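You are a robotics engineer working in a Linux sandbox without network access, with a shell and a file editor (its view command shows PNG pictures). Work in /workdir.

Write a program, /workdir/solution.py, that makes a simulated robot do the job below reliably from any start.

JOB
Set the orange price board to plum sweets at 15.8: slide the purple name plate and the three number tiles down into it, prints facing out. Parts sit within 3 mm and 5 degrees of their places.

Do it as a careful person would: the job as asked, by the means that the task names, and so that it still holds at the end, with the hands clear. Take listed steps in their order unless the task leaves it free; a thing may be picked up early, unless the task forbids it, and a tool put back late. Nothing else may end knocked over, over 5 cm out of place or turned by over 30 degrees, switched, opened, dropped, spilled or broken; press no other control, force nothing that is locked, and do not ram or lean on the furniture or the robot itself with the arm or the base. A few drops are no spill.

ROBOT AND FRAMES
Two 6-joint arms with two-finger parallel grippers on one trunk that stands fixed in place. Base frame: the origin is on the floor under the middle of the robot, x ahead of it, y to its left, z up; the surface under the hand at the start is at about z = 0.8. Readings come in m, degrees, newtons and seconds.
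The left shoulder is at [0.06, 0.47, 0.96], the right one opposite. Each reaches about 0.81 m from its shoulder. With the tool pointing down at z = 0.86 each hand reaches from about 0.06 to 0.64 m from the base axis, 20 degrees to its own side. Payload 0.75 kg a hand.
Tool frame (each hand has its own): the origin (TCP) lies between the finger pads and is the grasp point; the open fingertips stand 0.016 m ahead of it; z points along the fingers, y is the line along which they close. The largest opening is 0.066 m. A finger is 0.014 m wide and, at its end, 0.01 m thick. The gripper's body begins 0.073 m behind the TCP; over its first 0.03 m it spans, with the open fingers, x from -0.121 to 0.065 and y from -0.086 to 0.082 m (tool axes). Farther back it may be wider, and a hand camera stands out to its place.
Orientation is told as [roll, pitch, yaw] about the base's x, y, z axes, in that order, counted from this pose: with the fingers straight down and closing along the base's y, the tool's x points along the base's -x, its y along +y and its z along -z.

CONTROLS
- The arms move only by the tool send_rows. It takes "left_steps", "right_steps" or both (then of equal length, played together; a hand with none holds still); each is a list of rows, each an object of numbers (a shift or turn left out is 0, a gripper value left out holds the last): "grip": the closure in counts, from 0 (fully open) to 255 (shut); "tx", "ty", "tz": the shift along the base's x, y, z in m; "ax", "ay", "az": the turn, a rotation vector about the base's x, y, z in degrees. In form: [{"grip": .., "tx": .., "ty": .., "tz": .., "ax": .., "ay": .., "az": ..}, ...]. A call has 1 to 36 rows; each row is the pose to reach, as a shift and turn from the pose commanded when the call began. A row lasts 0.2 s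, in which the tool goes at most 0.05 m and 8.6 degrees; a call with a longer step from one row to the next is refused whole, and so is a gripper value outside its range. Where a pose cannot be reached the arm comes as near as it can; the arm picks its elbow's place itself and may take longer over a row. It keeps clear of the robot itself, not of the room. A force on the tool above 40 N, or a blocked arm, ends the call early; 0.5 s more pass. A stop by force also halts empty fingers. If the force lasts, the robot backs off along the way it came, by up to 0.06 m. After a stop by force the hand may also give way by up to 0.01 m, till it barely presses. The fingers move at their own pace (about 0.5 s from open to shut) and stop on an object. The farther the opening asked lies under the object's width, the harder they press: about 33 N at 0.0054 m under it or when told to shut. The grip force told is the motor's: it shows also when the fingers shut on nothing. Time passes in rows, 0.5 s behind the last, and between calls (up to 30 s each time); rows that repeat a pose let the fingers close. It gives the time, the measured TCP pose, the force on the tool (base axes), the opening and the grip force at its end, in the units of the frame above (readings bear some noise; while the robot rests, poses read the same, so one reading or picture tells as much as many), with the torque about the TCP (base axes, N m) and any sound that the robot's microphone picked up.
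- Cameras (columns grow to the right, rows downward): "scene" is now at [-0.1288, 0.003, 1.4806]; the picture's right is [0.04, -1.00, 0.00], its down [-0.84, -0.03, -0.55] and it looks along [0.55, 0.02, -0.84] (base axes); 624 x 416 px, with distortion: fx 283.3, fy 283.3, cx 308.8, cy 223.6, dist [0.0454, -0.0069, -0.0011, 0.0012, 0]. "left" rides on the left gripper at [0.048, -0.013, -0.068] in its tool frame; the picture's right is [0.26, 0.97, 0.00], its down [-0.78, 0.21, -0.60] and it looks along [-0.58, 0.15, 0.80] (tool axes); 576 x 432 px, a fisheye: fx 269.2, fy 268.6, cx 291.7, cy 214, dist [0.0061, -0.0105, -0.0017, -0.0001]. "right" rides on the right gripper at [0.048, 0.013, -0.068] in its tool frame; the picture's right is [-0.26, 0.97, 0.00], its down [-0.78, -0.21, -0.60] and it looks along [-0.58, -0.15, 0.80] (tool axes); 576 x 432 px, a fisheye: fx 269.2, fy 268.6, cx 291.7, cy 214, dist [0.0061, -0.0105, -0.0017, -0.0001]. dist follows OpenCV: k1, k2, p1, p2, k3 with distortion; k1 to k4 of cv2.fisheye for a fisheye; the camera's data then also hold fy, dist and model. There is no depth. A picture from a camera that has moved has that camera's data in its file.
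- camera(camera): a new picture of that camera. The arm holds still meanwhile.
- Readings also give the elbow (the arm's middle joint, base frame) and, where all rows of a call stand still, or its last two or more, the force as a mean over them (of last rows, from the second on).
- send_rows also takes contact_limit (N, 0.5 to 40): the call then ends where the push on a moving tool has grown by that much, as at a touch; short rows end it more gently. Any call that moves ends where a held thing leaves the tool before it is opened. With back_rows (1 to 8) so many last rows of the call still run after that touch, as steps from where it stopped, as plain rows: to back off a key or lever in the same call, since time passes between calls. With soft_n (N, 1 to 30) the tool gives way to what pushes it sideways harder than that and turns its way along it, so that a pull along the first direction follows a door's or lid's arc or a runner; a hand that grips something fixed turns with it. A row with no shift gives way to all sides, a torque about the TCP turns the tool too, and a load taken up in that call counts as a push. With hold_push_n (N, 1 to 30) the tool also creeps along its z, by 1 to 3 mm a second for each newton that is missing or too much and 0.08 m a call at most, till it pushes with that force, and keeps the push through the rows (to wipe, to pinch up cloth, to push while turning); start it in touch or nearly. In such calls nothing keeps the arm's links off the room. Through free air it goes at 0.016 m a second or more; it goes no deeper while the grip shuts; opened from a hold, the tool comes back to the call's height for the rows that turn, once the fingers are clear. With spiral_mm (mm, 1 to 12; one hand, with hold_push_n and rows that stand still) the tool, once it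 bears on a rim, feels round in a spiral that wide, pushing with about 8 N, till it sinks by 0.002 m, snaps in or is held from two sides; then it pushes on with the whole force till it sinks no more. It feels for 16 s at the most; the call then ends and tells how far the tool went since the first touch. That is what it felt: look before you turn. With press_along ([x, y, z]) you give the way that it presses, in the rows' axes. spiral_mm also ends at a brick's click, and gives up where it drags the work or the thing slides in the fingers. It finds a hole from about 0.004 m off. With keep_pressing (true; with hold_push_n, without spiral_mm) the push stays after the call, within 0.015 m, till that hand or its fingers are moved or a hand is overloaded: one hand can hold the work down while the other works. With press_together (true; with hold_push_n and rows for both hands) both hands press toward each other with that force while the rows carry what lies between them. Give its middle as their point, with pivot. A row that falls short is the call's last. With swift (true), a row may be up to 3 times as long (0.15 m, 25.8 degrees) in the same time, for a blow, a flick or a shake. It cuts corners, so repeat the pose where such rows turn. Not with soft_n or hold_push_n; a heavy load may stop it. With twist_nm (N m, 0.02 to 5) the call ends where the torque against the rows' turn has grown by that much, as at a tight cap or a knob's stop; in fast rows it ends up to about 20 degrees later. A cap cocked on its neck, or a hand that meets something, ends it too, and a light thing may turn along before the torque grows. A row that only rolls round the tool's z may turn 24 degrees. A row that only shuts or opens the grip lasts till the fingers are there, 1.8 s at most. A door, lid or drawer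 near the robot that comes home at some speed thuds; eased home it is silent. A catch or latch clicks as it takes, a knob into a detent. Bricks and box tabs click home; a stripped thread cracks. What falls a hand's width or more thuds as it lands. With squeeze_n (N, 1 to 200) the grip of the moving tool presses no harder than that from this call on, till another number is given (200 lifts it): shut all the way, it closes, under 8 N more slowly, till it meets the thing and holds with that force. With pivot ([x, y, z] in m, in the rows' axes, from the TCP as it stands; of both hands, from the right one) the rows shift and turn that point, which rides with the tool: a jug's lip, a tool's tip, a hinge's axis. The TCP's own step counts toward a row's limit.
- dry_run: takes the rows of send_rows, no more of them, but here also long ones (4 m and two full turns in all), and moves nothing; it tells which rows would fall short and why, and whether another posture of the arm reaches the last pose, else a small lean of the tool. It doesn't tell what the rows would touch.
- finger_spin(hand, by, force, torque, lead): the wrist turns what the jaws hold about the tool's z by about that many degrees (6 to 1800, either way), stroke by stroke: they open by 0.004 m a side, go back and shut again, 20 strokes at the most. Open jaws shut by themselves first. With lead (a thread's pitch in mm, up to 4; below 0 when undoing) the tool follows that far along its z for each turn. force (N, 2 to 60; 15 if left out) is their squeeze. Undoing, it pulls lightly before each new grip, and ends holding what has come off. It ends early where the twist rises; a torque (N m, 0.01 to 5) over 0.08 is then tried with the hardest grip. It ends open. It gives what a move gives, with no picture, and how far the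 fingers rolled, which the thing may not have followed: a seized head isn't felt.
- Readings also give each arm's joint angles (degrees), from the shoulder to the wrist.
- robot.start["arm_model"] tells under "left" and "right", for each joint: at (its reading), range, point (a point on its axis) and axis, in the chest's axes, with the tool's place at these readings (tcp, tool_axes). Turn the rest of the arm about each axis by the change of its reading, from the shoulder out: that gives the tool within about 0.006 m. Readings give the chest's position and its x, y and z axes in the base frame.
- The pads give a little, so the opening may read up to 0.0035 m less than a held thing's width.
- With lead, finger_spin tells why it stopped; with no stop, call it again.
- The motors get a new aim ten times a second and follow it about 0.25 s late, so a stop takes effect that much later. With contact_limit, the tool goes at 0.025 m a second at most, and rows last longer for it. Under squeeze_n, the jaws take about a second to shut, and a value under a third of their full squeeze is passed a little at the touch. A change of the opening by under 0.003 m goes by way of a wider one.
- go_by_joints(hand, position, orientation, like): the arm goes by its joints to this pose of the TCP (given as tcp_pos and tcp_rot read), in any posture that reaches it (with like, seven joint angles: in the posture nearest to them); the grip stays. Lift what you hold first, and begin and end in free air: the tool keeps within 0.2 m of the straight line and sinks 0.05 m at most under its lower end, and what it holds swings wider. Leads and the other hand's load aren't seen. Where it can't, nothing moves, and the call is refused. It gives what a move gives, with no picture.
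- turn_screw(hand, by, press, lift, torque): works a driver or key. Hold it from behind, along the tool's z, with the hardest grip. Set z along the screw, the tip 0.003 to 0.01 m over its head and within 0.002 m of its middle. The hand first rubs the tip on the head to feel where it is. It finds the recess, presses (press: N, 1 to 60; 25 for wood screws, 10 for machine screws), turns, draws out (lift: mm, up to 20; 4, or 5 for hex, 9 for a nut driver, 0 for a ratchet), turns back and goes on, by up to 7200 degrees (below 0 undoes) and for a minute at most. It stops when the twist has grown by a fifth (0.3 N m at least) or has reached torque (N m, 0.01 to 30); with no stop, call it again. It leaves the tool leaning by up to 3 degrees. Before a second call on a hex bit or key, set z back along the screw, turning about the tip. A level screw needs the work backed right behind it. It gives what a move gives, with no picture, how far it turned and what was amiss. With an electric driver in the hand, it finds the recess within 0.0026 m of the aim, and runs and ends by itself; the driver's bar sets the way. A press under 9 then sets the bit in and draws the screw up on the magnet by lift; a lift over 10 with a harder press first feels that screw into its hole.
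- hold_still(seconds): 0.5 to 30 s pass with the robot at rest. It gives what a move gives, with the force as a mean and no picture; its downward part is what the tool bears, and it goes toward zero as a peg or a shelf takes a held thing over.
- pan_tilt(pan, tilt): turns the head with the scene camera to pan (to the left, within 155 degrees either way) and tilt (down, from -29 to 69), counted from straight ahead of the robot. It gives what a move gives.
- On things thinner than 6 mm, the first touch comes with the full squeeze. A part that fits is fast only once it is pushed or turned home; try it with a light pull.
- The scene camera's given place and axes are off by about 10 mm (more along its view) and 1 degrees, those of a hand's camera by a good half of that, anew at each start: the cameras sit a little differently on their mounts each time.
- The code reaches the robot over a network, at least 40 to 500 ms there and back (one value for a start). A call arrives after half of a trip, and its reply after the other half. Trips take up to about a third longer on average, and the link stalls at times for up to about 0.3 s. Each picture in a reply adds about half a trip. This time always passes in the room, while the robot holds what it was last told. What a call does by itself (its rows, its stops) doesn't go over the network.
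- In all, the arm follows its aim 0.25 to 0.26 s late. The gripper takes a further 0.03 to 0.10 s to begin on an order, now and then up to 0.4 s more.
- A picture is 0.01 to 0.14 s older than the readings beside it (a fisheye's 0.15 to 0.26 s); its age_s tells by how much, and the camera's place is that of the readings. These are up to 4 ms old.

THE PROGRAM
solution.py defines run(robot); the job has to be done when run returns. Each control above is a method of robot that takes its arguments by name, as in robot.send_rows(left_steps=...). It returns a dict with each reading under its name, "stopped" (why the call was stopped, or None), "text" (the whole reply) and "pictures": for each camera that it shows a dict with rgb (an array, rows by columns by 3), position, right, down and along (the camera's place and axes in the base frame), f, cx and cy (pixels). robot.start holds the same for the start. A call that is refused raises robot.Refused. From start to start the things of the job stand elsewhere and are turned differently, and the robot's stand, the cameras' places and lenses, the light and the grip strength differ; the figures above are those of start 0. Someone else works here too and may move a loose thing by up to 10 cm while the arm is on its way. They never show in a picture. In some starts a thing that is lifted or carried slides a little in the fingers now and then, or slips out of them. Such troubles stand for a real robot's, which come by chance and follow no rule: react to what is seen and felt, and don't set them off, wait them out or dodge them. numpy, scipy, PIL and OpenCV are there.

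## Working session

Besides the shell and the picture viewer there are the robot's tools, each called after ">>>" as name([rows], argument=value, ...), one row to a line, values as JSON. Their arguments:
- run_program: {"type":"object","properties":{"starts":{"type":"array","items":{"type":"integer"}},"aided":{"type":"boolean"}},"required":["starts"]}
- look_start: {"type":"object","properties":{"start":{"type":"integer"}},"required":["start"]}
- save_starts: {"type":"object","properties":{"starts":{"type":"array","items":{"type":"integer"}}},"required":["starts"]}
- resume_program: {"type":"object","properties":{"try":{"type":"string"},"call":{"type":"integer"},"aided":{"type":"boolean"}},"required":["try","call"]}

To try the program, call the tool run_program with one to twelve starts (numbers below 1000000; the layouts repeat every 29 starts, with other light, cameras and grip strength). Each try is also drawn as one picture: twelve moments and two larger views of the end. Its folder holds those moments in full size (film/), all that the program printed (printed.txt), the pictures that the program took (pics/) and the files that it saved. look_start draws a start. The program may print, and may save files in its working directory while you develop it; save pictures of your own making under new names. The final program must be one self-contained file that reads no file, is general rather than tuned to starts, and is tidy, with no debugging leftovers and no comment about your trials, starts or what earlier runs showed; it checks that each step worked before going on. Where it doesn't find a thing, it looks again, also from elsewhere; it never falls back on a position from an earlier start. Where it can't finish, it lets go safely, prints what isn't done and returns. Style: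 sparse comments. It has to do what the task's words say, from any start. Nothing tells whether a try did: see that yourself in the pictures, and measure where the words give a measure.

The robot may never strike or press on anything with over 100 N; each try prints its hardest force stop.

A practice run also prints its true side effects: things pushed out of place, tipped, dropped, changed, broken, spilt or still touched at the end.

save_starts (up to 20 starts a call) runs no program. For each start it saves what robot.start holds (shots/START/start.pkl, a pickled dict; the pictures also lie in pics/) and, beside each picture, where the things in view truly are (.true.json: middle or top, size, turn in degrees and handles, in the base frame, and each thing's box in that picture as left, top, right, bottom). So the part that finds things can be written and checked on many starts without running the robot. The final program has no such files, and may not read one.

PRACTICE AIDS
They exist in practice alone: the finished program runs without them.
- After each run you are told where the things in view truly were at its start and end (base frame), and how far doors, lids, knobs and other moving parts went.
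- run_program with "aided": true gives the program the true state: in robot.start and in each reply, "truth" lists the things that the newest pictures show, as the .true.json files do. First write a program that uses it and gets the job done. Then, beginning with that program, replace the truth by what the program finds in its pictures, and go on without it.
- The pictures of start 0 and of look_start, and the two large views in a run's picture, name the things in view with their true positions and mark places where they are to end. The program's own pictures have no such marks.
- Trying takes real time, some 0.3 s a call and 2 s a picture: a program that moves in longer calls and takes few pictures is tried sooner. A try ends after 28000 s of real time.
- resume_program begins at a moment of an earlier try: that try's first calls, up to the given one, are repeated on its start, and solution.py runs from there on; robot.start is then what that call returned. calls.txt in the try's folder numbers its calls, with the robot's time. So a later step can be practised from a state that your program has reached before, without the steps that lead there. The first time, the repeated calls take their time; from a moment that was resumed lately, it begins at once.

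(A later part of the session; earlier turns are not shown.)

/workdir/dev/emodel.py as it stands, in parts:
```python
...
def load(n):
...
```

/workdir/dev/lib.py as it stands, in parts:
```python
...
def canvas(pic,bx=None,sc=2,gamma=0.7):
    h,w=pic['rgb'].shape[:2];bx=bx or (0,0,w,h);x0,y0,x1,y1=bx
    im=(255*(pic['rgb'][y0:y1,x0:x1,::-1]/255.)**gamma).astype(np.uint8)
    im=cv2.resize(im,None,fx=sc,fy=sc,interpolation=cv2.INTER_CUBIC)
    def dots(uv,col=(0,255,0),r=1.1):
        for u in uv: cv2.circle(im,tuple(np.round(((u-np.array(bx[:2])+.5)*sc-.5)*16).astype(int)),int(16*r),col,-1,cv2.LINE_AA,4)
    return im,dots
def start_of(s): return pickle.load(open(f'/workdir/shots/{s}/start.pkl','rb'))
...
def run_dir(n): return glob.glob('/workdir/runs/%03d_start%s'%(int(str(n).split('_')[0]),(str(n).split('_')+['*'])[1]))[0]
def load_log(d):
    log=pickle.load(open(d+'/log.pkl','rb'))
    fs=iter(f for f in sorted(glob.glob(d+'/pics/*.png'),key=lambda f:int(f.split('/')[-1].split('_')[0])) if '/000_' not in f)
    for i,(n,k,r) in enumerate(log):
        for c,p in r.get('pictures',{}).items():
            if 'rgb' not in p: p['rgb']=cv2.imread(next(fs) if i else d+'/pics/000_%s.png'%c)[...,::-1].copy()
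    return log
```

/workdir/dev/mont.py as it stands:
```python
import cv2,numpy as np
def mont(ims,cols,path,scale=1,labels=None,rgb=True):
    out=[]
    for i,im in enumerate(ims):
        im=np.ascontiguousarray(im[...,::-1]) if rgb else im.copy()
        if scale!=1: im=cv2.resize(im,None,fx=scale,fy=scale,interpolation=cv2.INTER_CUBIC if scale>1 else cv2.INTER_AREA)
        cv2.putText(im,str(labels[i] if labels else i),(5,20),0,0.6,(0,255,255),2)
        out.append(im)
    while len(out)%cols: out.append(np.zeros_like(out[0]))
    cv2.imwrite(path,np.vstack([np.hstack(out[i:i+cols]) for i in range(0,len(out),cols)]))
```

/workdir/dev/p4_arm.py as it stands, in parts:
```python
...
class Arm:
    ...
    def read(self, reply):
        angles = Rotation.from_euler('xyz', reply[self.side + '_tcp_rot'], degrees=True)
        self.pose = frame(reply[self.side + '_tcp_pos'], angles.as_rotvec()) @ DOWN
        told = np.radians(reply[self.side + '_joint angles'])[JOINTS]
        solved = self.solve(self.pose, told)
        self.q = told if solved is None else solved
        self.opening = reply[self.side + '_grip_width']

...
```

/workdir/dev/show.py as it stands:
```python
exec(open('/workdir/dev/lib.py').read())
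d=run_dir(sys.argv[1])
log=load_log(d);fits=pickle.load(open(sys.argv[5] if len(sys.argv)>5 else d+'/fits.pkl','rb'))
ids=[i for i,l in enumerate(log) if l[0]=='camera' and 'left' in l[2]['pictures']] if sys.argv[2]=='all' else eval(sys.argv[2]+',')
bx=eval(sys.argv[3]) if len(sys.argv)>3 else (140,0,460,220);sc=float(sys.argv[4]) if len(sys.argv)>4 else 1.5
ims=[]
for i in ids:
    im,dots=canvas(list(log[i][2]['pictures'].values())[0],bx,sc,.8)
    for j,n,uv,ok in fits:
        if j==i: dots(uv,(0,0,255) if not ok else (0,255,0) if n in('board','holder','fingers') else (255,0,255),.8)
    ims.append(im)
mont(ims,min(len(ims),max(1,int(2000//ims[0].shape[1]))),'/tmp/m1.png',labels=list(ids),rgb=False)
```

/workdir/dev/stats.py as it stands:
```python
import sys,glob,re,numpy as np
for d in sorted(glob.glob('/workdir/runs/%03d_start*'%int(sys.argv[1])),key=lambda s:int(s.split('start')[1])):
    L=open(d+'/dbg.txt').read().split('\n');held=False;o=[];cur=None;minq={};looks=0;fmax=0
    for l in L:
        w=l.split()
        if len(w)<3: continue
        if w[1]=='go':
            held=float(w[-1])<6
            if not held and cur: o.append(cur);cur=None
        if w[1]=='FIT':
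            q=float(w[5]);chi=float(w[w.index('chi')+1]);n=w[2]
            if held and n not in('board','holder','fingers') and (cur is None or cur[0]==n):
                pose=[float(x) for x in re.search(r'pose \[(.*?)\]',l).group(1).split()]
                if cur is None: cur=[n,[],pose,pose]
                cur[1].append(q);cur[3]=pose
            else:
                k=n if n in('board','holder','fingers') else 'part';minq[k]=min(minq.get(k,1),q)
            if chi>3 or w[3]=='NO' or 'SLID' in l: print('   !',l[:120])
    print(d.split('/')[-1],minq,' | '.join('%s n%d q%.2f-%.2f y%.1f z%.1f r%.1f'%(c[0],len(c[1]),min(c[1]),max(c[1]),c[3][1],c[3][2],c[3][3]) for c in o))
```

>>> run_program(starts=[11,13,14,15,16,17,18,19])

```text
start 11: the program ran to its end; ended at 289 s after 152 calls; force stops 0; side effects: none; picture: runs/016_start11/film.png
truly, at the start (base frame, m): purple name plate middle [0.311, 0.186, 0.845], turned -88.0 degrees; number one tile middle [0.313, 0.259, 0.845], turned -88.0 degrees; number five tile middle [0.32, 0.055, 0.845], turned -88.0 degrees; number eight tile middle [0.31, 0.375, 0.845], turned -88.0 degrees; green name plate middle [0.304, 0.448, 0.845], turned -88.0 degrees; number three tile middle [0.312, 0.317, 0.845], turned -88.0 degrees; price board middle [0.395, 0.35, 0.833], turned -90.0 degrees; green sweet middle [0.543, -0.203, 0.844], turned 0.0 degrees; green sweet middle [0.496, -0.2, 0.817], turned -1.0 degrees; green sweet middle [0.524, -0.2, 0.83], turned 168.0 degrees; green sweet middle [0.522, -0.202, 0.816], turned 17.0 degrees; tile holder middle [0.311, 0.259, 0.808], turned -88.0 degrees; green sweet middle [0.497, -0.159, 0.842], turned -11.0 degrees; spray bottle trigger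 middle [0.703, 0.6, 1.025], turned to -0.0 degrees (shut 0.0, open 20.0); green sweet middle [0.555, -0.16, 0.856], turned -175.0 degrees; green sweet middle [0.584, -0.174, 0.86], turned 130.0 degrees
truly, at the end (base frame, m): purple name plate middle [0.395, 0.424, 0.854], turned -90.0 degrees; number one tile middle [0.395, 0.362, 0.854], turned -90.0 degrees; number five tile middle [0.395, 0.316, 0.854], turned -90.0 degrees; number eight tile middle [0.395, 0.26, 0.854], turned -90.0 degrees; number three tile middle [0.311, 0.317, 0.845], turned -88.0 degrees; green name plate middle [0.301, 0.448, 0.845], turned -88.0 degrees; price board middle [0.395, 0.35, 0.833], turned -90.0 degrees; tile holder middle [0.309, 0.259, 0.808], turned -88.0 degrees; number two tile middle [0.317, 0.113, 0.845], turned -88.0 degrees; green tub lid middle [0.53, 0.18, 0.864], turned -90.0 degrees; tub with the green lid middle [0.53, 0.18, 0.833], turned -90.0 degrees; sweet scoop middle [0.6, 0.315, 0.821], turned 2.0 degrees; tongs middle [0.626, 0.44, 0.815], turned 0.0 degrees; green sweet middle [0.521, 0.064, 0.839], turned 54.0 degrees; green sweet middle [0.549, 0.078, 0.829], turned 179.0 degrees; green sweet middle [0.522, 0.046, 0.837], turned 171.0 degrees
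truly, parts that move: spray bottle trigger turns from 0 (shut) to 20 (open) degrees: -0 at the start, -0 to -0 on the way, -0 at the end

start 13: the program ran to its end; ended at 319 s after 167 calls; force stops 0; side effects: none; picture: runs/016_start13/film.png
truly, at the start (base frame, m): purple name plate middle [0.398, 0.122, 0.845], turned -89.0 degrees; number one tile middle [0.401, 0.196, 0.845], turned -89.0 degrees; number five tile middle [0.403, -0.008, 0.845], turned -89.0 degrees; number eight tile middle [0.4, 0.312, 0.845], turned -89.0 degrees; number two tile middle [0.403, 0.05, 0.845], turned -89.0 degrees; green name plate middle [0.395, 0.384, 0.845], turned -89.0 degrees; number three tile middle [0.401, 0.254, 0.845], turned -89.0 degrees; tile holder middle [0.399, 0.196, 0.808], turned -89.0 degrees; price board middle [0.495, 0.25, 0.833], turned -90.0 degrees; green sweet middle [0.608, -0.109, 0.851], turned -124.0 degrees; green sweet middle [0.6, -0.087, 0.825], turned -1.0 degrees; green sweet middle [0.598, -0.145, 0.853], turned -168.0 degrees; green sweet middle [0.621, -0.036, 0.839], turned 54.0 degrees; green sweet middle [0.622, -0.054, 0.837], turned 171.0 degrees; green tub lid middle [0.63, 0.08, 0.864], turned -90.0 degrees; green sweet middle [0.62, -0.059, 0.818], turned 98.0 degrees
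truly, at the end (base frame, m): purple name plate middle [0.495, 0.324, 0.854], turned -90.0 degrees; number one tile middle [0.495, 0.262, 0.854], turned -90.0 degrees; number five tile middle [0.495, 0.215, 0.854], turned -90.0 degrees; number eight tile middle [0.495, 0.16, 0.854], turned -90.0 degrees; number three tile middle [0.4, 0.254, 0.845], turned -90.0 degrees; price board middle [0.495, 0.25, 0.833], turned -90.0 degrees; tile holder middle [0.398, 0.196, 0.808], turned -90.0 degrees; green name plate middle [0.394, 0.385, 0.845], turned -90.0 degrees; number two tile middle [0.402, 0.05, 0.845], turned -90.0 degrees; green tub lid middle [0.63, 0.08, 0.864], turned -90.0 degrees; tub with the green lid middle [0.63, 0.08, 0.833], turned -90.0 degrees; sweet scoop middle [0.7, 0.215, 0.821], turned 2.0 degrees; tongs middle [0.726, 0.339, 0.815], turned 0.0 degrees; green sweet middle [0.621, -0.036, 0.839], turned 54.0 degrees; top drawer middle [0.64, 0.298, 0.688], slid to 0.0 (shut 0.0, open 0.695); green sweet middle [0.649, -0.022, 0.829], turned 179.0 degrees
truly, parts that move: top drawer slides from 0 (shut) to 695 (open) mm: 0 at the start, 0 to 0 on the way, 0 at the end; spray bottle trigger turns from 0 (shut) to 20 (open) degrees: -0 at the start, -0 to -0 on the way, -0 at the end; second drawer slides from 0 (shut) to 695 (open) mm: 0 at the start, 0 to 0 on the way, 0 at the end

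start 14: the program ran to its end; ended at 403 s after 172 calls; force stops 0; side effects: pb two is still touched; picture: runs/016_start14/film.png
truly, at the start (base frame, m): purple name plate middle [0.317, 0.137, 0.845], turned -87.0 degrees; number one tile middle [0.317, 0.21, 0.845], turned -87.0 degrees; number five tile middle [0.329, 0.006, 0.845], turned -87.0 degrees; number eight tile middle [0.31, 0.326, 0.845], turned -87.0 degrees; number two tile middle [0.325, 0.064, 0.845], turned -87.0 degrees; tile holder middle [0.315, 0.21, 0.808], turned -87.0 degrees; green name plate middle [0.301, 0.399, 0.845], turned -87.0 degrees; number three tile middle [0.313, 0.268, 0.845], turned -87.0 degrees; green tub lid middle [0.58, 0.08, 0.864], turned -90.0 degrees; price board middle [0.445, 0.25, 0.833], turned -90.0 degrees; green sweet middle [0.571, -0.036, 0.839], turned 54.0 degrees; green sweet middle [0.55, -0.087, 0.825], turned -1.0 degrees; green sweet middle [0.558, -0.109, 0.851], turned -124.0 degrees; green sweet middle [0.572, -0.054, 0.837], turned 171.0 degrees; tub with the green lid middle [0.58, 0.08, 0.833], turned -90.0 degrees; green sweet middle [0.548, -0.145, 0.853], turned -168.0 degrees
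truly, at the end (base frame, m): purple name plate middle [0.443, 0.324, 0.855], turned -90.0 degrees; number one tile middle [0.443, 0.262, 0.855], turned -90.0 degrees; number five tile middle [0.329, 0.006, 0.845], turned -87.0 degrees; number eight tile middle [0.31, 0.326, 0.845], turned -87.0 degrees; number two tile middle [0.445, 0.257, 0.916], turned -90.0 degrees; price board middle [0.444, 0.25, 0.834], turned -90.0 degrees; number three tile middle [0.313, 0.268, 0.845], turned -87.0 degrees; tile holder middle [0.314, 0.21, 0.808], turned -87.0 degrees; green name plate middle [0.301, 0.398, 0.845], turned -87.0 degrees; green tub lid middle [0.58, 0.08, 0.864], turned -90.0 degrees; sweet scoop middle [0.65, 0.215, 0.821], turned 2.0 degrees; tub with the green lid middle [0.58, 0.08, 0.833], turned -90.0 degrees; tongs middle [0.676, 0.339, 0.815], turned 0.0 degrees; top drawer middle [0.59, 0.298, 0.688], slid to 0.0 (shut 0.0, open 0.695); purple tub lid middle [0.72, 0.08, 0.864], turned -90.0 degrees; green sweet middle [0.571, -0.036, 0.839], turned 54.0 degrees
truly, parts that move: spray bottle trigger turns from 0 (shut) to 20 (open) degrees: -0 at the start, -0 to -0 on the way, -0 at the end; top drawer slides from 0 (shut) to 695 (open) mm: 0 at the start, 0 to 0 on the way, 0 at the end; second drawer slides from 0 (shut) to 695 (open) mm: 0 at the start, 0 to 0 on the way, 0 at the end
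Looking again: the part "5" is not where it was
Looking again: the part "5" is not where it was
Not done: 1, 5, 8 not set, as the part "1" does not go into the board

start 15: the program ran to its end; ended at 321 s after 159 calls; force stops 0; side effects: none; picture: runs/016_start15/film.png
truly, at the start (base frame, m): purple name plate middle [0.388, 0.081, 0.845], turned -95.0 degrees; number one tile middle [0.399, 0.153, 0.845], turned -95.0 degrees; number five tile middle [0.381, -0.05, 0.845], turned -95.0 degrees; number eight tile middle [0.41, 0.269, 0.845], turned -95.0 degrees; number two tile middle [0.386, 0.008, 0.845], turned -95.0 degrees; number three tile middle [0.404, 0.211, 0.845], turned -95.0 degrees; green name plate middle [0.412, 0.342, 0.845], turned -95.0 degrees; tile holder middle [0.397, 0.153, 0.808], turned -95.0 degrees; price board middle [0.495, 0.25, 0.833], turned -90.0 degrees; green sweet middle [0.608, -0.109, 0.851], turned -124.0 degrees; green sweet middle [0.598, -0.145, 0.853], turned -168.0 degrees; green sweet middle [0.6, -0.087, 0.825], turned -1.0 degrees; green sweet middle [0.621, -0.036, 0.839], turned 54.0 degrees; green tub lid middle [0.63, 0.08, 0.864], turned -90.0 degrees; green sweet middle [0.622, -0.054, 0.837], turned 171.0 degrees; green sweet middle [0.62, -0.059, 0.818], turned 98.0 degrees
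truly, at the end (base frame, m): purple name plate middle [0.495, 0.324, 0.854], turned -90.0 degrees; number one tile middle [0.495, 0.262, 0.854], turned -90.0 degrees; number five tile middle [0.495, 0.215, 0.854], turned -90.0 degrees; number eight tile middle [0.495, 0.16, 0.854], turned -90.0 degrees; number three tile middle [0.405, 0.211, 0.845], turned -96.0 degrees; green name plate middle [0.412, 0.342, 0.845], turned -96.0 degrees; price board middle [0.495, 0.25, 0.833], turned -90.0 degrees; tile holder middle [0.396, 0.153, 0.808], turned -96.0 degrees; number two tile middle [0.385, 0.008, 0.845], turned -96.0 degrees; green tub lid middle [0.63, 0.08, 0.864], turned -90.0 degrees; tub with the green lid middle [0.63, 0.08, 0.833], turned -90.0 degrees; sweet scoop middle [0.7, 0.215, 0.821], turned 2.0 degrees; tongs middle [0.726, 0.339, 0.815], turned 0.0 degrees; green sweet middle [0.621, -0.036, 0.839], turned 54.0 degrees; green sweet middle [0.649, -0.022, 0.829], turned 179.0 degrees; top drawer middle [0.64, 0.298, 0.688], slid to 0.0 (shut 0.0, open 0.695)
truly, parts that move: top drawer slides from 0 (shut) to 695 (open) mm: 0 at the start, 0 to 0 on the way, 0 at the end; spray bottle trigger turns from 0 (shut) to 20 (open) degrees: -0 at the start, -0 to -0 on the way, -0 at the end; second drawer slides from 0 (shut) to 695 (open) mm: 0 at the start, 0 to 0 on the way, 0 at the end

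start 16: the program ran to its end; ended at 348 s after 151 calls; force stops 0; side effects: none; picture: runs/016_start16/film.png
truly, at the start (base frame, m): purple name plate middle [0.336, 0.144, 0.845], turned -82.0 degrees; number one tile middle [0.33, 0.217, 0.845], turned -82.0 degrees; number five tile middle [0.359, 0.015, 0.845], turned -82.0 degrees; number eight tile middle [0.313, 0.332, 0.845], turned -82.0 degrees; green name plate middle [0.298, 0.404, 0.845], turned -82.0 degrees; green sweet middle [0.546, -0.3, 0.817], turned -1.0 degrees; green sweet middle [0.574, -0.3, 0.83], turned 168.0 degrees; green sweet middle [0.593, -0.303, 0.844], turned 0.0 degrees; green sweet middle [0.547, -0.259, 0.842], turned -11.0 degrees; number three tile middle [0.321, 0.275, 0.845], turned -82.0 degrees; green sweet middle [0.572, -0.302, 0.816], turned 17.0 degrees; green sweet middle [0.613, -0.318, 0.813], turned 82.0 degrees; green sweet middle [0.599, -0.247, 0.865], turned 102.0 degrees; green sweet middle [0.605, -0.26, 0.856], turned -175.0 degrees; green sweet middle [0.551, -0.216, 0.857], turned -176.0 degrees; green sweet middle [0.56, -0.238, 0.832], turned 52.0 degrees
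truly, at the end (base frame, m): purple name plate middle [0.445, 0.324, 0.854], turned -90.0 degrees; number one tile middle [0.445, 0.262, 0.854], turned -90.0 degrees; number five tile middle [0.445, 0.215, 0.854], turned -90.0 degrees; number eight tile middle [0.445, 0.16, 0.854], turned -90.0 degrees; number three tile middle [0.312, 0.273, 0.845], turned -82.0 degrees; price board middle [0.445, 0.25, 0.833], turned -90.0 degrees; tile holder middle [0.324, 0.216, 0.808], turned -82.0 degrees; green name plate middle [0.294, 0.403, 0.845], turned -82.0 degrees; number two tile middle [0.348, 0.072, 0.845], turned -82.0 degrees; green tub lid middle [0.58, 0.08, 0.864], turned -90.0 degrees; tub with the green lid middle [0.58, 0.08, 0.833], turned -90.0 degrees; sweet scoop middle [0.65, 0.215, 0.821], turned 2.0 degrees; tongs middle [0.676, 0.34, 0.815], turned 0.0 degrees; green sweet middle [0.571, -0.036, 0.839], turned 54.0 degrees; top drawer middle [0.59, 0.298, 0.688], slid to 0.0 (shut 0.0, open 0.695); green sweet middle [0.599, -0.022, 0.829], turned 179.0 degrees
truly, parts that move: top drawer slides from 0 (shut) to 695 (open) mm: 0 at the start, 0 to 0 on the way, 0 at the end; spray bottle trigger turns from 0 (shut) to 20 (open) degrees: -0 at the start, -0 to -0 on the way, -0 at the end; second drawer slides from 0 (shut) to 695 (open) mm: 0 at the start, 0 to 0 on the way, 0 at the end

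start 17: the program ran to its end; ended at 308 s after 150 calls; force stops 0; side effects: none; picture: runs/016_start17/film.png
truly, at the start (base frame, m): purple name plate middle [0.286, 0.13, 0.845], turned -91.0 degrees; number one tile middle [0.292, 0.203, 0.845], turned -91.0 degrees; number five tile middle [0.288, -0.001, 0.845], turned -91.0 degrees; number eight tile middle [0.294, 0.319, 0.845], turned -91.0 degrees; number two tile middle [0.289, 0.057, 0.845], turned -91.0 degrees; tile holder middle [0.29, 0.203, 0.808], turned -91.0 degrees; green sweet middle [0.508, -0.059, 0.851], turned -124.0 degrees; green sweet middle [0.498, -0.095, 0.853], turned -168.0 degrees; green sweet middle [0.5, -0.037, 0.825], turned -1.0 degrees; green sweet middle [0.521, 0.014, 0.839], turned 54.0 degrees; green name plate middle [0.291, 0.392, 0.845], turned -91.0 degrees; green sweet middle [0.522, -0.004, 0.837], turned 171.0 degrees; number three tile middle [0.293, 0.261, 0.845], turned -91.0 degrees; green sweet middle [0.544, -0.046, 0.866], turned -4.0 degrees; green sweet middle [0.52, -0.009, 0.818], turned 98.0 degrees; green sweet middle [0.524, -0.1, 0.85], turned 64.0 degrees
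truly, at the end (base frame, m): purple name plate middle [0.395, 0.374, 0.854], turned -90.0 degrees; number one tile middle [0.395, 0.312, 0.854], turned -90.0 degrees; number five tile middle [0.395, 0.265, 0.854], turned -90.0 degrees; number eight tile middle [0.395, 0.21, 0.854], turned -90.0 degrees; number three tile middle [0.293, 0.261, 0.845], turned -91.0 degrees; green name plate middle [0.29, 0.392, 0.845], turned -91.0 degrees; price board middle [0.395, 0.3, 0.833], turned -90.0 degrees; tile holder middle [0.289, 0.203, 0.808], turned -91.0 degrees; green tub lid middle [0.53, 0.13, 0.864], turned -90.0 degrees; number two tile middle [0.289, 0.057, 0.845], turned -91.0 degrees; tub with the green lid middle [0.53, 0.13, 0.833], turned -90.0 degrees; sweet scoop middle [0.6, 0.265, 0.821], turned 2.0 degrees; tongs middle [0.626, 0.389, 0.815], turned 0.0 degrees; green sweet middle [0.521, 0.014, 0.839], turned 54.0 degrees; green sweet middle [0.549, 0.028, 0.829], turned 179.0 degrees; green sweet middle [0.522, -0.004, 0.837], turned 171.0 degrees
truly, parts that move: spray bottle trigger turns from 0 (shut) to 20 (open) degrees: -0 at the start, -0 to -0 on the way, -0 at the end; top drawer slides from 0 (shut) to 695 (open) mm: 0 at the start, 0 to 0 on the way, 0 at the end

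start 18: the program ran to its end; ended at 328 s after 158 calls; force stops 0; side effects: none; picture: runs/016_start18/film.png
truly, at the start (base frame, m): purple name plate middle [0.324, 0.098, 0.845], turned -97.0 degrees; number one tile middle [0.337, 0.17, 0.845], turned -97.0 degrees; number five tile middle [0.312, -0.032, 0.845], turned -97.0 degrees; number eight tile middle [0.351, 0.285, 0.845], turned -97.0 degrees; number two tile middle [0.319, 0.025, 0.845], turned -97.0 degrees; green name plate middle [0.356, 0.358, 0.845], turned -97.0 degrees; tile holder middle [0.335, 0.171, 0.808], turned -97.0 degrees; number three tile middle [0.344, 0.228, 0.845], turned -97.0 degrees; green sweet middle [0.558, -0.109, 0.851], turned -124.0 degrees; green sweet middle [0.55, -0.087, 0.825], turned -1.0 degrees; green sweet middle [0.571, -0.036, 0.839], turned 54.0 degrees; green tub lid middle [0.58, 0.08, 0.864], turned -90.0 degrees; green sweet middle [0.548, -0.145, 0.853], turned -168.0 degrees; green sweet middle [0.572, -0.054, 0.837], turned 171.0 degrees; price board middle [0.445, 0.25, 0.833], turned -90.0 degrees; green sweet middle [0.57, -0.058, 0.818], turned 98.0 degrees
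truly, at the end (base frame, m): purple name plate middle [0.445, 0.324, 0.854], turned -90.0 degrees; number one tile middle [0.445, 0.262, 0.854], turned -90.0 degrees; number five tile middle [0.445, 0.215, 0.854], turned -90.0 degrees; number eight tile middle [0.445, 0.16, 0.854], turned -90.0 degrees; number three tile middle [0.343, 0.228, 0.845], turned -97.0 degrees; green name plate middle [0.354, 0.359, 0.845], turned -97.0 degrees; price board middle [0.445, 0.25, 0.833], turned -90.0 degrees; tile holder middle [0.332, 0.171, 0.808], turned -97.0 degrees; number two tile middle [0.317, 0.026, 0.845], turned -97.0 degrees; green tub lid middle [0.58, 0.08, 0.864], turned -90.0 degrees; tub with the green lid middle [0.58, 0.08, 0.833], turned -90.0 degrees; sweet scoop middle [0.65, 0.215, 0.821], turned 2.0 degrees; tongs middle [0.676, 0.34, 0.815], turned 0.0 degrees; green sweet middle [0.571, -0.036, 0.839], turned 54.0 degrees; top drawer middle [0.59, 0.298, 0.688], slid to 0.0 (shut 0.0, open 0.695); green sweet middle [0.599, -0.022, 0.829], turned 179.0 degrees
truly, parts that move: spray bottle trigger turns from 0 (shut) to 20 (open) degrees: -0 at the start, -0 to -0 on the way, -0 at the end; top drawer slides from 0 (shut) to 695 (open) mm: 0 at the start, 0 to 0 on the way, 0 at the end; second drawer slides from 0 (shut) to 695 (open) mm: 0 at the start, 0 to 0 on the way, 0 at the end

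start 19: the program ran to its end; ended at 300 s after 148 calls; force stops 0; side effects: none; picture: runs/016_start19/film.png
truly, at the start (base frame, m): purple name plate middle [0.333, 0.092, 0.845], turned -82.0 degrees; number one tile middle [0.327, 0.165, 0.845], turned -82.0 degrees; number five tile middle [0.357, -0.037, 0.845], turned -82.0 degrees; number eight tile middle [0.31, 0.279, 0.845], turned -82.0 degrees; number two tile middle [0.348, 0.02, 0.845], turned -82.0 degrees; green name plate middle [0.295, 0.351, 0.845], turned -82.0 degrees; tile holder middle [0.325, 0.164, 0.808], turned -82.0 degrees; number three tile middle [0.319, 0.222, 0.845], turned -82.0 degrees; green sweet middle [0.558, -0.109, 0.851], turned -124.0 degrees; green sweet middle [0.548, -0.145, 0.853], turned -168.0 degrees; green sweet middle [0.55, -0.087, 0.825], turned -1.0 degrees; green sweet middle [0.571, -0.036, 0.839], turned 54.0 degrees; price board middle [0.445, 0.25, 0.833], turned -90.0 degrees; green sweet middle [0.572, -0.054, 0.837], turned 171.0 degrees; green tub lid middle [0.58, 0.08, 0.864], turned -90.0 degrees; green sweet middle [0.57, -0.059, 0.818], turned 98.0 degrees
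truly, at the end (base frame, m): purple name plate middle [0.445, 0.324, 0.854], turned -90.0 degrees; number one tile middle [0.445, 0.262, 0.854], turned -90.0 degrees; number five tile middle [0.445, 0.215, 0.854], turned -90.0 degrees; number eight tile middle [0.445, 0.16, 0.854], turned -90.0 degrees; number three tile middle [0.317, 0.222, 0.845], turned -82.0 degrees; price board middle [0.445, 0.25, 0.833], turned -90.0 degrees; green name plate middle [0.292, 0.351, 0.845], turned -82.0 degrees; tile holder middle [0.323, 0.164, 0.808], turned -82.0 degrees; number two tile middle [0.347, 0.02, 0.845], turned -82.0 degrees; green tub lid middle [0.58, 0.08, 0.864], turned -90.0 degrees; tub with the green lid middle [0.58, 0.08, 0.833], turned -90.0 degrees; sweet scoop middle [0.65, 0.215, 0.821], turned 2.0 degrees; tongs middle [0.676, 0.339, 0.815], turned 0.0 degrees; green sweet middle [0.571, -0.036, 0.839], turned 54.0 degrees; green sweet middle [0.599, -0.022, 0.829], turned 179.0 degrees; top drawer middle [0.59, 0.298, 0.688], slid to 0.0 (shut 0.0, open 0.695)
truly, parts that move: top drawer slides from 0 (shut) to 695 (open) mm: 0 at the start, 0 to 0 on the way, 0 at the end; spray bottle trigger turns from 0 (shut) to 20 (open) degrees: -0 at the start, -0 to -0 on the way, -0 at the end; second drawer slides from 0 (shut) to 695 (open) mm: 0 at the start, 0 to 0 on the way, 0 at the end
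```

```bash
cd /workdir; grep -vE "^[0-9]+ go" runs/016_start14/dbg.txt | awk '$1+0>=78 && $1+0<=104 || /Look/' | sed 's/ sd \[[^]]*\]//; s/ E .*//' | cut -c1-150; python3 dev/stats.py 16 | cut -c1-200 | grep -v "^016"
```

```text
79 FIT 1 ok q 0.79 (0.79) n 99 v [-0.1 0.1 -0.0 0.1 0.0 0.1] chi 0.6 pose [0.1 0.8 75.1 -8.3 -0.6 0.3] 
79 FIT board ok q 0.75 - n 218 v [-0.3 0.3 -0.4 0.1 -0.3 -0.0] chi 1.5 pose [442.1 242.0 800.0 0.0 -0.0 -1.0]
81 FIT 1 ok q 0.77 (0.82) n 98 v [-0.0 -0.1 -0.0 -0.0 -0.0 -0.0] chi 0.3 pose [0.2 0.8 75.1 -8.2 -0.6 0.3] 
81 FIT board ok q 0.86 - n 227 v [0.0 0.2 -0.0 -0.0 -0.4 0.0] chi 1.6 pose [442.0 242.2 800.0 0.0 -0.0 -1.0]
99 FIT board ok q 0.81 - n 279 v [0.5 -0.2 -0.0 0.0 -0.1 -0.0] chi 0.8 pose [441.8 241.9 800.0 0.0 -0.0 -1.0]
99 FIT 1 ok q 0.67 - n 75 v [0.1 0.1 0.4 -0.1 -0.1 0.1] chi 0.5 pose [0.1 12.8 14.4 -0.1 -0.1 0.1] 
102 FIT holder ok q 0.96 - n 99 v [0.4 3.3 0.5 0.5 -0.1 0.0] chi 0.9 pose [311.0 203.1 800.0 0.0 -0.0 2.3]
102 FIT 5 NO q 0.40 SLID0.27 n 67 v [-0.1 -0.1 0.1 -0.3 3.8 -0.0] chi 0.8 pose [0.0 -204.5 5.0 0.0 0.0 0.0] 
Looking again: the part "5" is not where it was
Looking again: the part "5" is not where it was
   ! 8 FIT 1 NO q 0.31 - n 32 v [-0.1 1.3 0.2 -0.1 -8.8 -0.0] chi 2.5 sd [0.7 0.6 1.6 0.5 0.7 0.4] pose [0.0 -2.5 5.0 0.0 0.0
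   ! 8 FIT 2 NO q 0.33 - n 33 v [-0.3 5.8 0.8 -0.2 -9.5 -0.1] chi 2.9 sd [0.8 1.7 2.0 0.6 0.5 0.4] pose [0.0 -147.5 5.0 0.0 0
   ! 8 FIT 3 NO q 0.38 - n 32 v [-0.1 -2.1 0.2 0.1 -8.7 0.0] chi 2.5 sd [0.7 0.8 1.7 0.5 0.5 0.4] pose [0.0 56.5 5.0 0.0 0.0 
   ! 8 FIT 5 NO q 0.15 - n 33 v [-0.1 -0.5 -0.0 0.1 -8.3 0.0] chi 2.3 sd [1.0 2.7 2.5 0.6 1.2 0.4] pose [0.0 -204.5 5.0 0.0 0
   ! 8 FIT 8 NO q 0.28 - n 32 v [-0.1 -3.3 0.2 0.1 -8.6 0.0] chi 2.5 sd [0.8 1.7 2.0 0.6 0.5 0.4] pose [0.0 115.5 5.0 0.0 0.0
   ! 32 FIT purple ok q 0.85 SLID0.57 n 113 v [-0.4 -0.9 -0.3 -1.2 0.3 -0.0] chi 1.5 sd [0.2 0.5 1.7 0.4 0.1 0.2] pose [1.3 -
   ! 39 FIT purple ok q 0.76 SLID0.56 n 118 v [0.3 0.2 0.5 0.4 -0.2 0.0] chi 1.1 sd [0.2 0.6 2.5 0.5 0.1 0.2] pose [1.2 -0.2 
   ! 102 FIT 5 NO q 0.40 SLID0.27 n 67 v [-0.1 -0.1 0.1 -0.3 3.8 -0.0] chi 0.8 sd [0.4 0.8 0.9 0.7 0.3 0.4] pose [0.0 -204.5 
   ! 105 FIT 1 NO q 0.42 - n 38 v [-0.0 0.0 0.5 -0.0 -0.1 0.0] chi 0.2 sd [0.6 0.6 1.6 0.6 0.8 0.4] pose [0.0 12.8 14.0 0.0 0
   ! 107 FIT 2 NO q 0.30 - n 33 v [-0.2 4.9 0.5 -0.2 -8.7 -0.1] chi 2.6 sd [0.7 1.7 1.7 0.6 0.5 0.4] pose [0.0 -146.5 5.0 0.0
   ! 107 FIT 3 NO q 0.37 - n 30 v [-0.1 -1.5 0.2 0.1 -8.5 0.0] chi 2.4 sd [0.5 0.9 1.0 0.5 0.4 0.4] pose [0.0 55.5 5.0 0.0 0.
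   ! 107 FIT 5 NO q 0.11 - n 36 v [0.0 -4.2 -0.2 0.1 -2.5 0.1] chi 1.1 sd [0.9 3.1 2.3 0.6 2.9 0.4] pose [0.0 -203.5 5.0 0.0 
   ! 107 FIT 8 NO q 0.34 - n 34 v [-0.2 -5.2 0.4 0.2 -8.3 0.1] chi 2.5 sd [0.6 1.2 1.4 0.6 0.5 0.4] pose [0.0 114.5 5.0 0.0 0
   ! 110 FIT 5 NO q 0.33 (0.33) n 64 v [-0.1 2.6 0.2 -0.3 1.0 -0.0] chi 0.6 sd [0.4 1.6 1.0 1.1 0.3 0.4] pose [0.0 -203.5 5.0
   ! 113 FIT 1 NO q 0.42 - n 38 v [-0.1 -0.2 0.4 0.2 -0.1 0.0] chi 0.4 sd [0.6 0.5 1.5 0.6 0.8 0.4] pose [0.0 12.8 14.0 0.0 0
   ! 115 FIT 1 NO q 0.25 - n 20 v [-0.1 -1.4 0.0 0.0 -8.3 -0.0] chi 2.4 sd [0.8 4.2 2.0 0.6 0.6 0.4] pose [0.0 -176.5 5.0 0.0
   ! 115 FIT 2 NO q 0.24 - n 33 v [-0.1 1.6 0.1 -0.0 -8.6 0.0] chi 2.4 sd [0.7 1.9 1.7 0.6 0.6 0.4] pose [0.0 -146.5 5.0 0.0 
   ! 115 FIT 3 NO q 0.42 - n 31 v [-0.1 -1.9 0.1 0.1 -8.4 0.0] chi 2.4 sd [0.6 0.7 1.2 0.5 0.5 0.4] pose [0.0 55.5 5.0 0.0 0.
   ! 115 FIT 5 NO q 0.13 - n 22 v [-0.1 -1.7 0.0 0.0 -1.3 -0.0] chi 0.5 sd [0.9 3.7 2.2 0.6 2.9 0.4] pose [0.0 -203.5 5.0 0.0
   ! 115 FIT 8 NO q 0.35 - n 34 v [-0.1 -4.4 0.2 0.2 -8.2 0.0] chi 2.5 sd [0.7 1.4 1.6 0.6 0.5 0.4] pose [0.0 114.5 5.0 0.0 0
   ! 118 FIT 1 ok q 0.51 SLID0.33 n 70 v [-0.1 28.6 1.2 -2.0 3.8 -0.1] chi 5.3 sd [0.4 1.1 0.8 1.0 0.3 0.3] pose [0.0 -149.9 
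   ! 132 FIT 1 ok q 0.49 SLID0.34 n 93 v [0.0 4.8 -0.3 3.6 -0.0 -0.0] chi 0.7 sd [0.4 1.9 1.7 1.3 0.2 0.3] pose [0.6 1.6 75.2
   ! 164 FIT 1 ok q 0.57 SLID0.36 n 104 v [0.2 4.7 -1.3 3.8 -0.1 0.1] chi 1.0 sd [0.3 2.1 1.6 1.4 0.2 0.3] pose [0.3 2.5 77.3
   ! 20 FIT purple ok q 0.91 SLID0.55 n 118 v [-1.4 -1.9 6.6 -1.9 0.1 -0.1] chi 2.0 sd [0.2 0.6 1.7 0.5 0.2 0.3] pose [1.2 1.
   ! 20 FIT purple ok q 0.77 SLID0.60 n 141 v [-1.7 1.2 4.0 -1.3 0.1 -0.1] chi 2.2 sd [0.2 0.4 1.2 0.4 0.2 0.3] pose [1.5 1.8
   ! 80 FIT 5 ok q 0.71 SLID0.00 n 63 v [0.1 -1.1 -0.2 0.0 -9.6 0.0] chi 1.9 sd [0.3 0.9 0.9 0.7 0.3 0.3] pose [0.1 -206.5 5.
   ! 115 FIT 8 ok q 0.97 - n 64 v [-0.2 -2.2 0.2 0.1 2.1 0.1] chi 3.2 sd [0.3 0.5 0.7 0.2 0.2 0.2] pose [-0.0 115.3 4.9 -0.0 
   ! 20 FIT purple ok q 0.74 SLID0.59 n 140 v [-1.4 -0.5 5.9 -1.2 0.1 -0.1] chi 2.0 sd [0.1 0.4 1.1 0.3 0.2 0.3] pose [1.3 0.
```

```bash
cd /workdir; python3 dev/show.py 16_14 8,102,115 "(0,0,576,240)" 1.15; cp /tmp/m1.png /tmp/m2.png; python3 - <<'E'
exec(open('/workdir/dev/lib.py').read())
ims=[]
for r in ('16_14','16_13','16_15'):
    log=load_log(run_dir(r));pic=log[8][2]['pictures']['left']
    ims.append(canvas(pic,(40,20,360,180),2,1)[0])
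mont(ims,3,'/tmp/m1.png',rgb=False)
a=cv2.imread('/tmp/m1.png');b=cv2.imread('/tmp/m2.png');w=min(a.shape[1],b.shape[1]);cv2.imwrite('/tmp/m1.png',np.vstack([b[:,:w],a[:,:w]]))
E
```

```text
(no output)
```

View /tmp/m1.png

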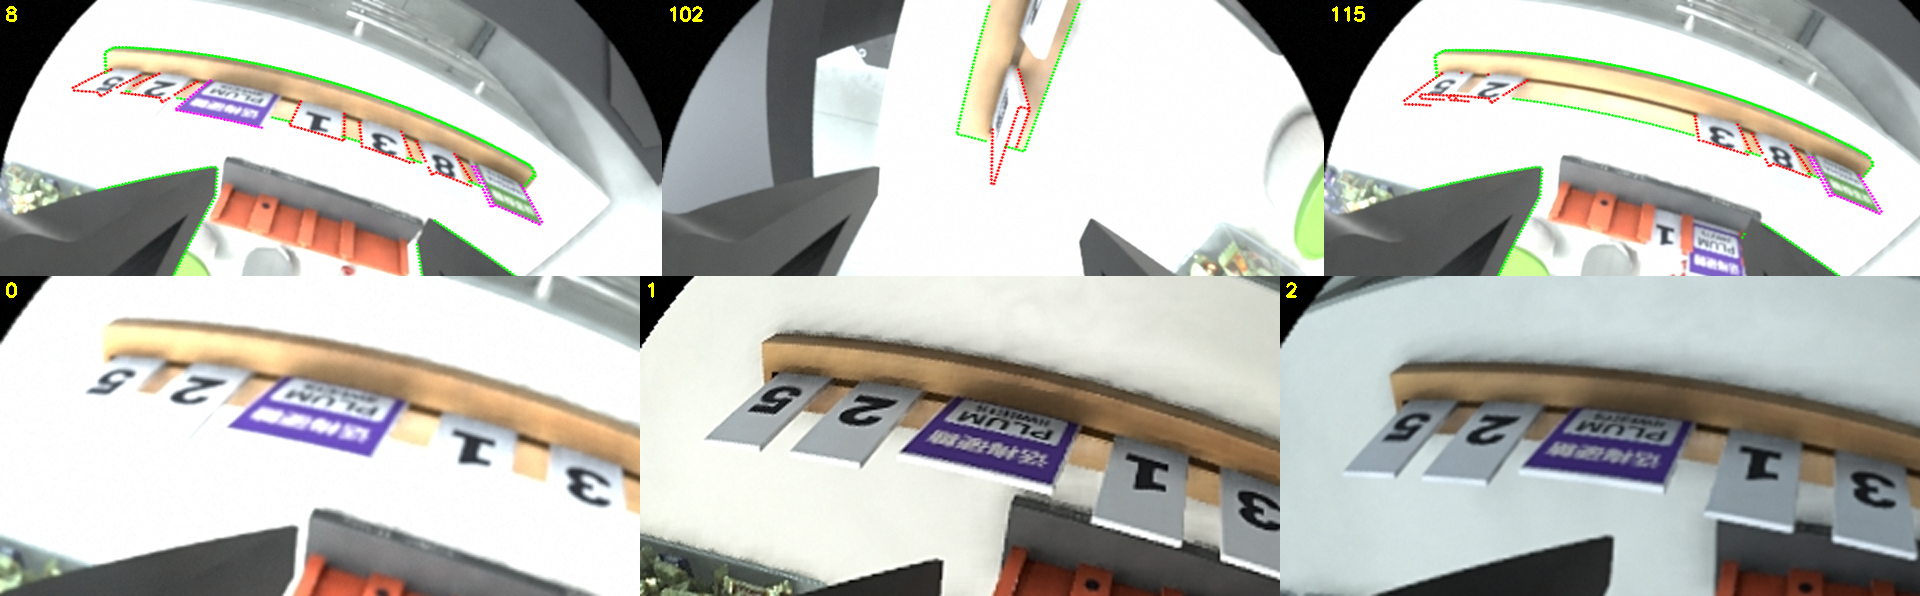

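>>> save_starts(starts=[200,201,202,203,204,205,206,207,208,209,210,211,212,213,214,215,216,217,218,219])

```text
shots/200: start.pkl, pics/000_scene.true.json, pics/000_right.true.json, pics/000_left.true.json
shots/201: start.pkl, pics/000_scene.true.json, pics/000_right.true.json, pics/000_left.true.json
shots/202: start.pkl, pics/000_scene.true.json, pics/000_right.true.json, pics/000_left.true.json
shots/203: start.pkl, pics/000_scene.true.json, pics/000_right.true.json, pics/000_left.true.json
shots/204: start.pkl, pics/000_scene.true.json, pics/000_right.true.json, pics/000_left.true.json
shots/205: start.pkl, pics/000_scene.true.json, pics/000_right.true.json, pics/000_left.true.json
shots/206: start.pkl, pics/000_scene.true.json, pics/000_right.true.json, pics/000_left.true.json
shots/207: start.pkl, pics/000_scene.true.json, pics/000_right.true.json, pics/000_left.true.json
shots/208: start.pkl, pics/000_scene.true.json, pics/000_right.true.json, pics/000_left.true.json
shots/209: start.pkl, pics/000_scene.true.json, pics/000_right.true.json, pics/000_left.true.json
shots/210: start.pkl, pics/000_scene.true.json, pics/000_right.true.json, pics/000_left.true.json
shots/211: start.pkl, pics/000_scene.true.json, pics/000_right.true.json, pics/000_left.true.json
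shots/212: start.pkl, pics/000_scene.true.json, pics/000_right.true.json, pics/000_left.true.json
shots/213: start.pkl, pics/000_scene.true.json, pics/000_right.true.json, pics/000_left.true.json
shots/214: start.pkl, pics/000_scene.true.json, pics/000_right.true.json, pics/000_left.true.json
shots/215: start.pkl, pics/000_scene.true.json, pics/000_right.true.json, pics/000_left.true.json
shots/216: start.pkl, pics/000_scene.true.json, pics/000_right.true.json, pics/000_left.true.json
shots/217: start.pkl, pics/000_scene.true.json, pics/000_right.true.json, pics/000_left.true.json
shots/218: start.pkl, pics/000_scene.true.json, pics/000_right.true.json, pics/000_left.true.json
shots/219: start.pkl, pics/000_scene.true.json, pics/000_right.true.json, pics/000_left.true.json
```

>>> save_starts(starts=[220,221,222,223,224,225,226,227,228,229,230,231,232,233,234,235,236,237,238,239])

```text
shots/220: start.pkl, pics/000_scene.true.json, pics/000_right.true.json, pics/000_left.true.json
shots/221: start.pkl, pics/000_scene.true.json, pics/000_right.true.json, pics/000_left.true.json
shots/222: start.pkl, pics/000_scene.true.json, pics/000_right.true.json, pics/000_left.true.json
shots/223: start.pkl, pics/000_scene.true.json, pics/000_right.true.json, pics/000_left.true.json
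shots/224: start.pkl, pics/000_scene.true.json, pics/000_right.true.json, pics/000_left.true.json
shots/225: start.pkl, pics/000_scene.true.json, pics/000_right.true.json, pics/000_left.true.json
shots/226: start.pkl, pics/000_scene.true.json, pics/000_right.true.json, pics/000_left.true.json
shots/227: start.pkl, pics/000_scene.true.json, pics/000_right.true.json, pics/000_left.true.json
shots/228: start.pkl, pics/000_scene.true.json, pics/000_right.true.json, pics/000_left.true.json
shots/229: start.pkl, pics/000_scene.true.json, pics/000_right.true.json, pics/000_left.true.json
shots/230: start.pkl, pics/000_scene.true.json, pics/000_right.true.json, pics/000_left.true.json
shots/231: start.pkl, pics/000_scene.true.json, pics/000_right.true.json, pics/000_left.true.json
shots/232: start.pkl, pics/000_scene.true.json, pics/000_right.true.json, pics/000_left.true.json
shots/233: start.pkl, pics/000_scene.true.json, pics/000_right.true.json, pics/000_left.true.json
shots/234: start.pkl, pics/000_scene.true.json, pics/000_right.true.json, pics/000_left.true.json
shots/235: start.pkl, pics/000_scene.true.json, pics/000_right.true.json, pics/000_left.true.json
shots/236: start.pkl, pics/000_scene.true.json, pics/000_right.true.json, pics/000_left.true.json
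shots/237: start.pkl, pics/000_scene.true.json, pics/000_right.true.json, pics/000_left.true.json
shots/238: start.pkl, pics/000_scene.true.json, pics/000_right.true.json, pics/000_left.true.json
shots/239: start.pkl, pics/000_scene.true.json, pics/000_right.true.json, pics/000_left.true.json
```

```bash
cd /workdir; grep -l "20 FIT purple.*SLID" runs/016_*/dbg.txt; cat > dev/expo.py <<'E'
exec(open('/workdir/dev/lib.py').read())
import os
o=[]
for s in sorted(map(int,os.listdir('/workdir/shots'))):
    st=start_of(s);r=[]
    for c in ('left','scene'):
        flat=st['pictures'][c]['rgb'][::4,::4].reshape(-1,3).astype(float)
        pale = flat[(flat.sum(1) > np.percentile(flat.sum(1), 80)) & (flat.min(1) > .75 * flat.max(1))]
        r.append(np.median(pale,0) if len(pale) else np.zeros(3))
        if c=='left': sat=(flat.min(1)>248).mean()
    o.append((r[0].mean(),s,r[0].astype(int).tolist(),int(r[1].mean()),round(sat,2)))
o.sort();print(' '.join('%d:%d'%(x[1],x[0]) for x in o));print(o[:3],o[-12:])
E
python3 dev/expo.py
```

```text
runs/016_start15/dbg.txt
runs/016_start16/dbg.txt
runs/016_start19/dbg.txt
14:0 6:131 28:146 10:151 222:154 220:156 24:158 215:160 231:160 8:164 209:164 22:166 237:166 5:167 202:171 211:171 0:173 1:177 224:178 218:178 23:179 206:179 235:179 2:179 226:181 221:182 15:183 216:185 223:185 212:186 12:186 214:187 20:187 207:188 203:190 232:191 225:192 16:193 11:193 208:194 205:194 18:195 3:195 204:195 238:196 217:196 229:196 234:197 17:198 201:199 228:202 26:203 213:205 9:205 219:206 210:208 7:208 4:210 236:211 27:215 227:218 21:218 19:220 230:223 25:225 13:228 233:229 200:246 239:254
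[(np.float64(0.0), 14, [0, 0, 0], 184, np.float64(0.49)), (np.float64(131.66666666666666), 6, [128, 134, 133], 173, np.float64(0.0)), (np.float64(146.66666666666666), 28, [147, 152, 141], 162, np.float64(0.0))] [(np.float64(210.66666666666666), 4, [205, 214, 213], 231, np.float64(0.0)), (np.float64(211.66666666666666), 236, [214, 213, 208], 204, np.float64(0.0)), (np.float64(215.0), 27, [206, 221, 218], 198, np.float64(0.0)), (np.float64(218.33333333333334), 227, [209, 219, 227], 223, np.float64(0.0)), (np.float64(218.66666666666666), 21, [220, 223, 213], 189, np.float64(0.02)), (np.float64(220.66666666666666), 19, [215, 224, 223], 204, np.float64(0.0)), (np.float64(223.0), 230, [220, 223, 226], 221, np.float64(0.03)), (np.float64(225.33333333333334), 25, [213, 227, 236], 228, np.float64(0.01)), (np.float64(228.33333333333334), 13, [232, 233, 220], 185, np.float64(0.02)), (np.float64(229.0), 233, [221, 233, 233], 198, np.float64(0.01)), (np.float64(246.33333333333334), 200, [253, 247, 239], 213, np.float64(0.05)), (np.float64(254.66666666666666), 239, [255, 255, 254], 216, np.float64(0.15))]
```

```bash
cd /workdir; python3 - <<'E'
exec(open('/workdir/dev/lib.py').read())
ims=[];L=[]
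for r in ('16_15','16_16','16_19','16_17','16_18','16_13'):
    d=run_dir(r);log=load_log(d);fits=pickle.load(open(d+'/fits.pkl','rb'))
    i=[j for j,n,uv,ok in fits if n=='purple'][3];pic=log[i][2]['pictures']['left']
    im,dots=canvas(pic,(235,20,345,260),3,.7)
    for j,n,uv,ok in fits:
        if j==i and n=='purple': dots(uv,(0,255,0),.8)
    ims.append(im);L.append(r)
mont(ims,6,'/tmp/m1.png',labels=L,rgb=False)
E
for s in 15 16 19 17; do grep -E "^(1[3-9]|2[0-5]) (FIT purple|go)" runs/016_start$s/dbg.txt | sed 's/ sd \[[^]]*\]//' | cut -c1-130 | grep -E "FIT|^15 "; done
```

```text
13 FIT purple ok q 0.93 - n 84 v [-0.1 -0.2 0.0 0.0 -0.0 0.0] chi 0.5 pose [-0.0 -70.1 5.0 -0.0 -3.2 0.0] 
15 go [389.0 86.8 880.0] miss [-0.5 -0.2 -1.0 -0.0 -0.2 -0.1] F [0.3 -0.6 3.5] w 66.3
20 FIT purple ok q 0.91 SLID0.55 n 118 v [-1.4 -1.9 6.6 -1.9 0.1 -0.1] chi 2.0 pose [1.2 1.4 67.5 -6.1 -0.2 0.1] 
23 FIT purple ok q 0.93 - n 128 v [-0.0 -0.0 1.1 -0.3 -0.2 -0.1] chi 0.9 pose [1.3 1.1 66.4 -5.8 -0.0 0.1] 
25 FIT purple ok q 0.90 - n 118 v [-0.1 0.0 0.4 -0.1 -0.0 -0.0] chi 0.5 pose [1.4 1.0 66.0 -5.7 -0.0 0.2] 
13 FIT purple ok q 0.89 - n 159 v [-0.1 0.3 0.2 0.1 0.0 0.0] chi 0.7 pose [-0.2 -73.3 5.0 0.0 -3.8 0.0] 
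15 go [338.7 152.1 880.0] miss [-0.2 2.6 -3.0 0.4 0.2 -0.0] F [-2.7 2.9 -0.1] w 66.0
20 FIT purple ok q 0.77 SLID0.60 n 141 v [-1.7 1.2 4.0 -1.3 0.1 -0.1] chi 2.2 pose [1.5 1.8 68.0 -6.7 -0.2 0.1] 
23 FIT purple ok q 0.83 (0.84) n 156 v [0.0 -0.2 0.5 -0.2 -0.1 -0.1] chi 0.9 pose [1.6 1.7 67.5 -6.5 -0.0 0.2] 
25 FIT purple ok q 0.82 (0.79) n 159 v [0.0 -0.1 0.2 -0.1 -0.1 -0.1] chi 0.6 pose [1.7 1.7 67.3 -6.4 0.0 0.3] 
13 FIT purple ok q 0.85 (0.85) n 89 v [-0.0 0.0 -0.1 0.0 -0.0 -0.0] chi 0.3 pose [0.1 -72.7 4.9 0.0 -4.0 0.0] 
15 go [339.4 94.5 879.9] miss [0.2 -0.3 0.4 0.0 -0.0 -0.0] F [0.4 0.2 1.6] w 65.9
20 FIT purple ok q 0.74 SLID0.59 n 140 v [-1.4 -0.5 5.9 -1.2 0.1 -0.1] chi 2.0 pose [1.3 0.7 69.6 -6.8 -0.1 0.1] 
23 FIT purple ok q 0.75 (0.79) n 163 v [0.0 -0.1 0.4 -0.1 -0.1 -0.1] chi 0.8 pose [1.4 0.7 69.2 -6.7 0.0 0.2] 
25 FIT purple ok q 0.70 (0.71) n 137 v [-0.0 0.0 0.2 -0.0 -0.0 -0.0] chi 0.3 pose [1.4 0.6 69.1 -6.7 0.0 0.2] 
13 FIT purple ok q 0.91 - n 118 v [-0.0 0.3 0.0 0.0 -0.1 0.0] chi 0.7 pose [-0.1 -71.5 5.0 0.0 -3.4 0.0] 
15 go [286.6 132.0 880.0] miss [-0.4 0.0 0.6 0.1 0.1 0.2] F [-0.7 -1.4 2.7] w 66.3
20 FIT purple ok q 0.87 (0.89) n 133 v [-1.6 0.6 -0.3 -0.8 0.3 0.1] chi 2.1 pose [1.2 0.4 76.0 -7.2 -0.3 -0.1] 
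23 FIT purple ok q 0.86 (0.87) n 126 v [-0.1 0.1 0.6 -0.1 -0.0 -0.0] chi 0.7 pose [1.3 0.3 75.4 -7.1 -0.2 -0.1] 
25 FIT purple ok q 0.86 (0.89) n 149 v [-0.0 -0.1 0.4 -0.2 -0.0 -0.1] chi 0.6 pose [1.4 0.1 75.1 -7.0 -0.2 -0.0] 
```

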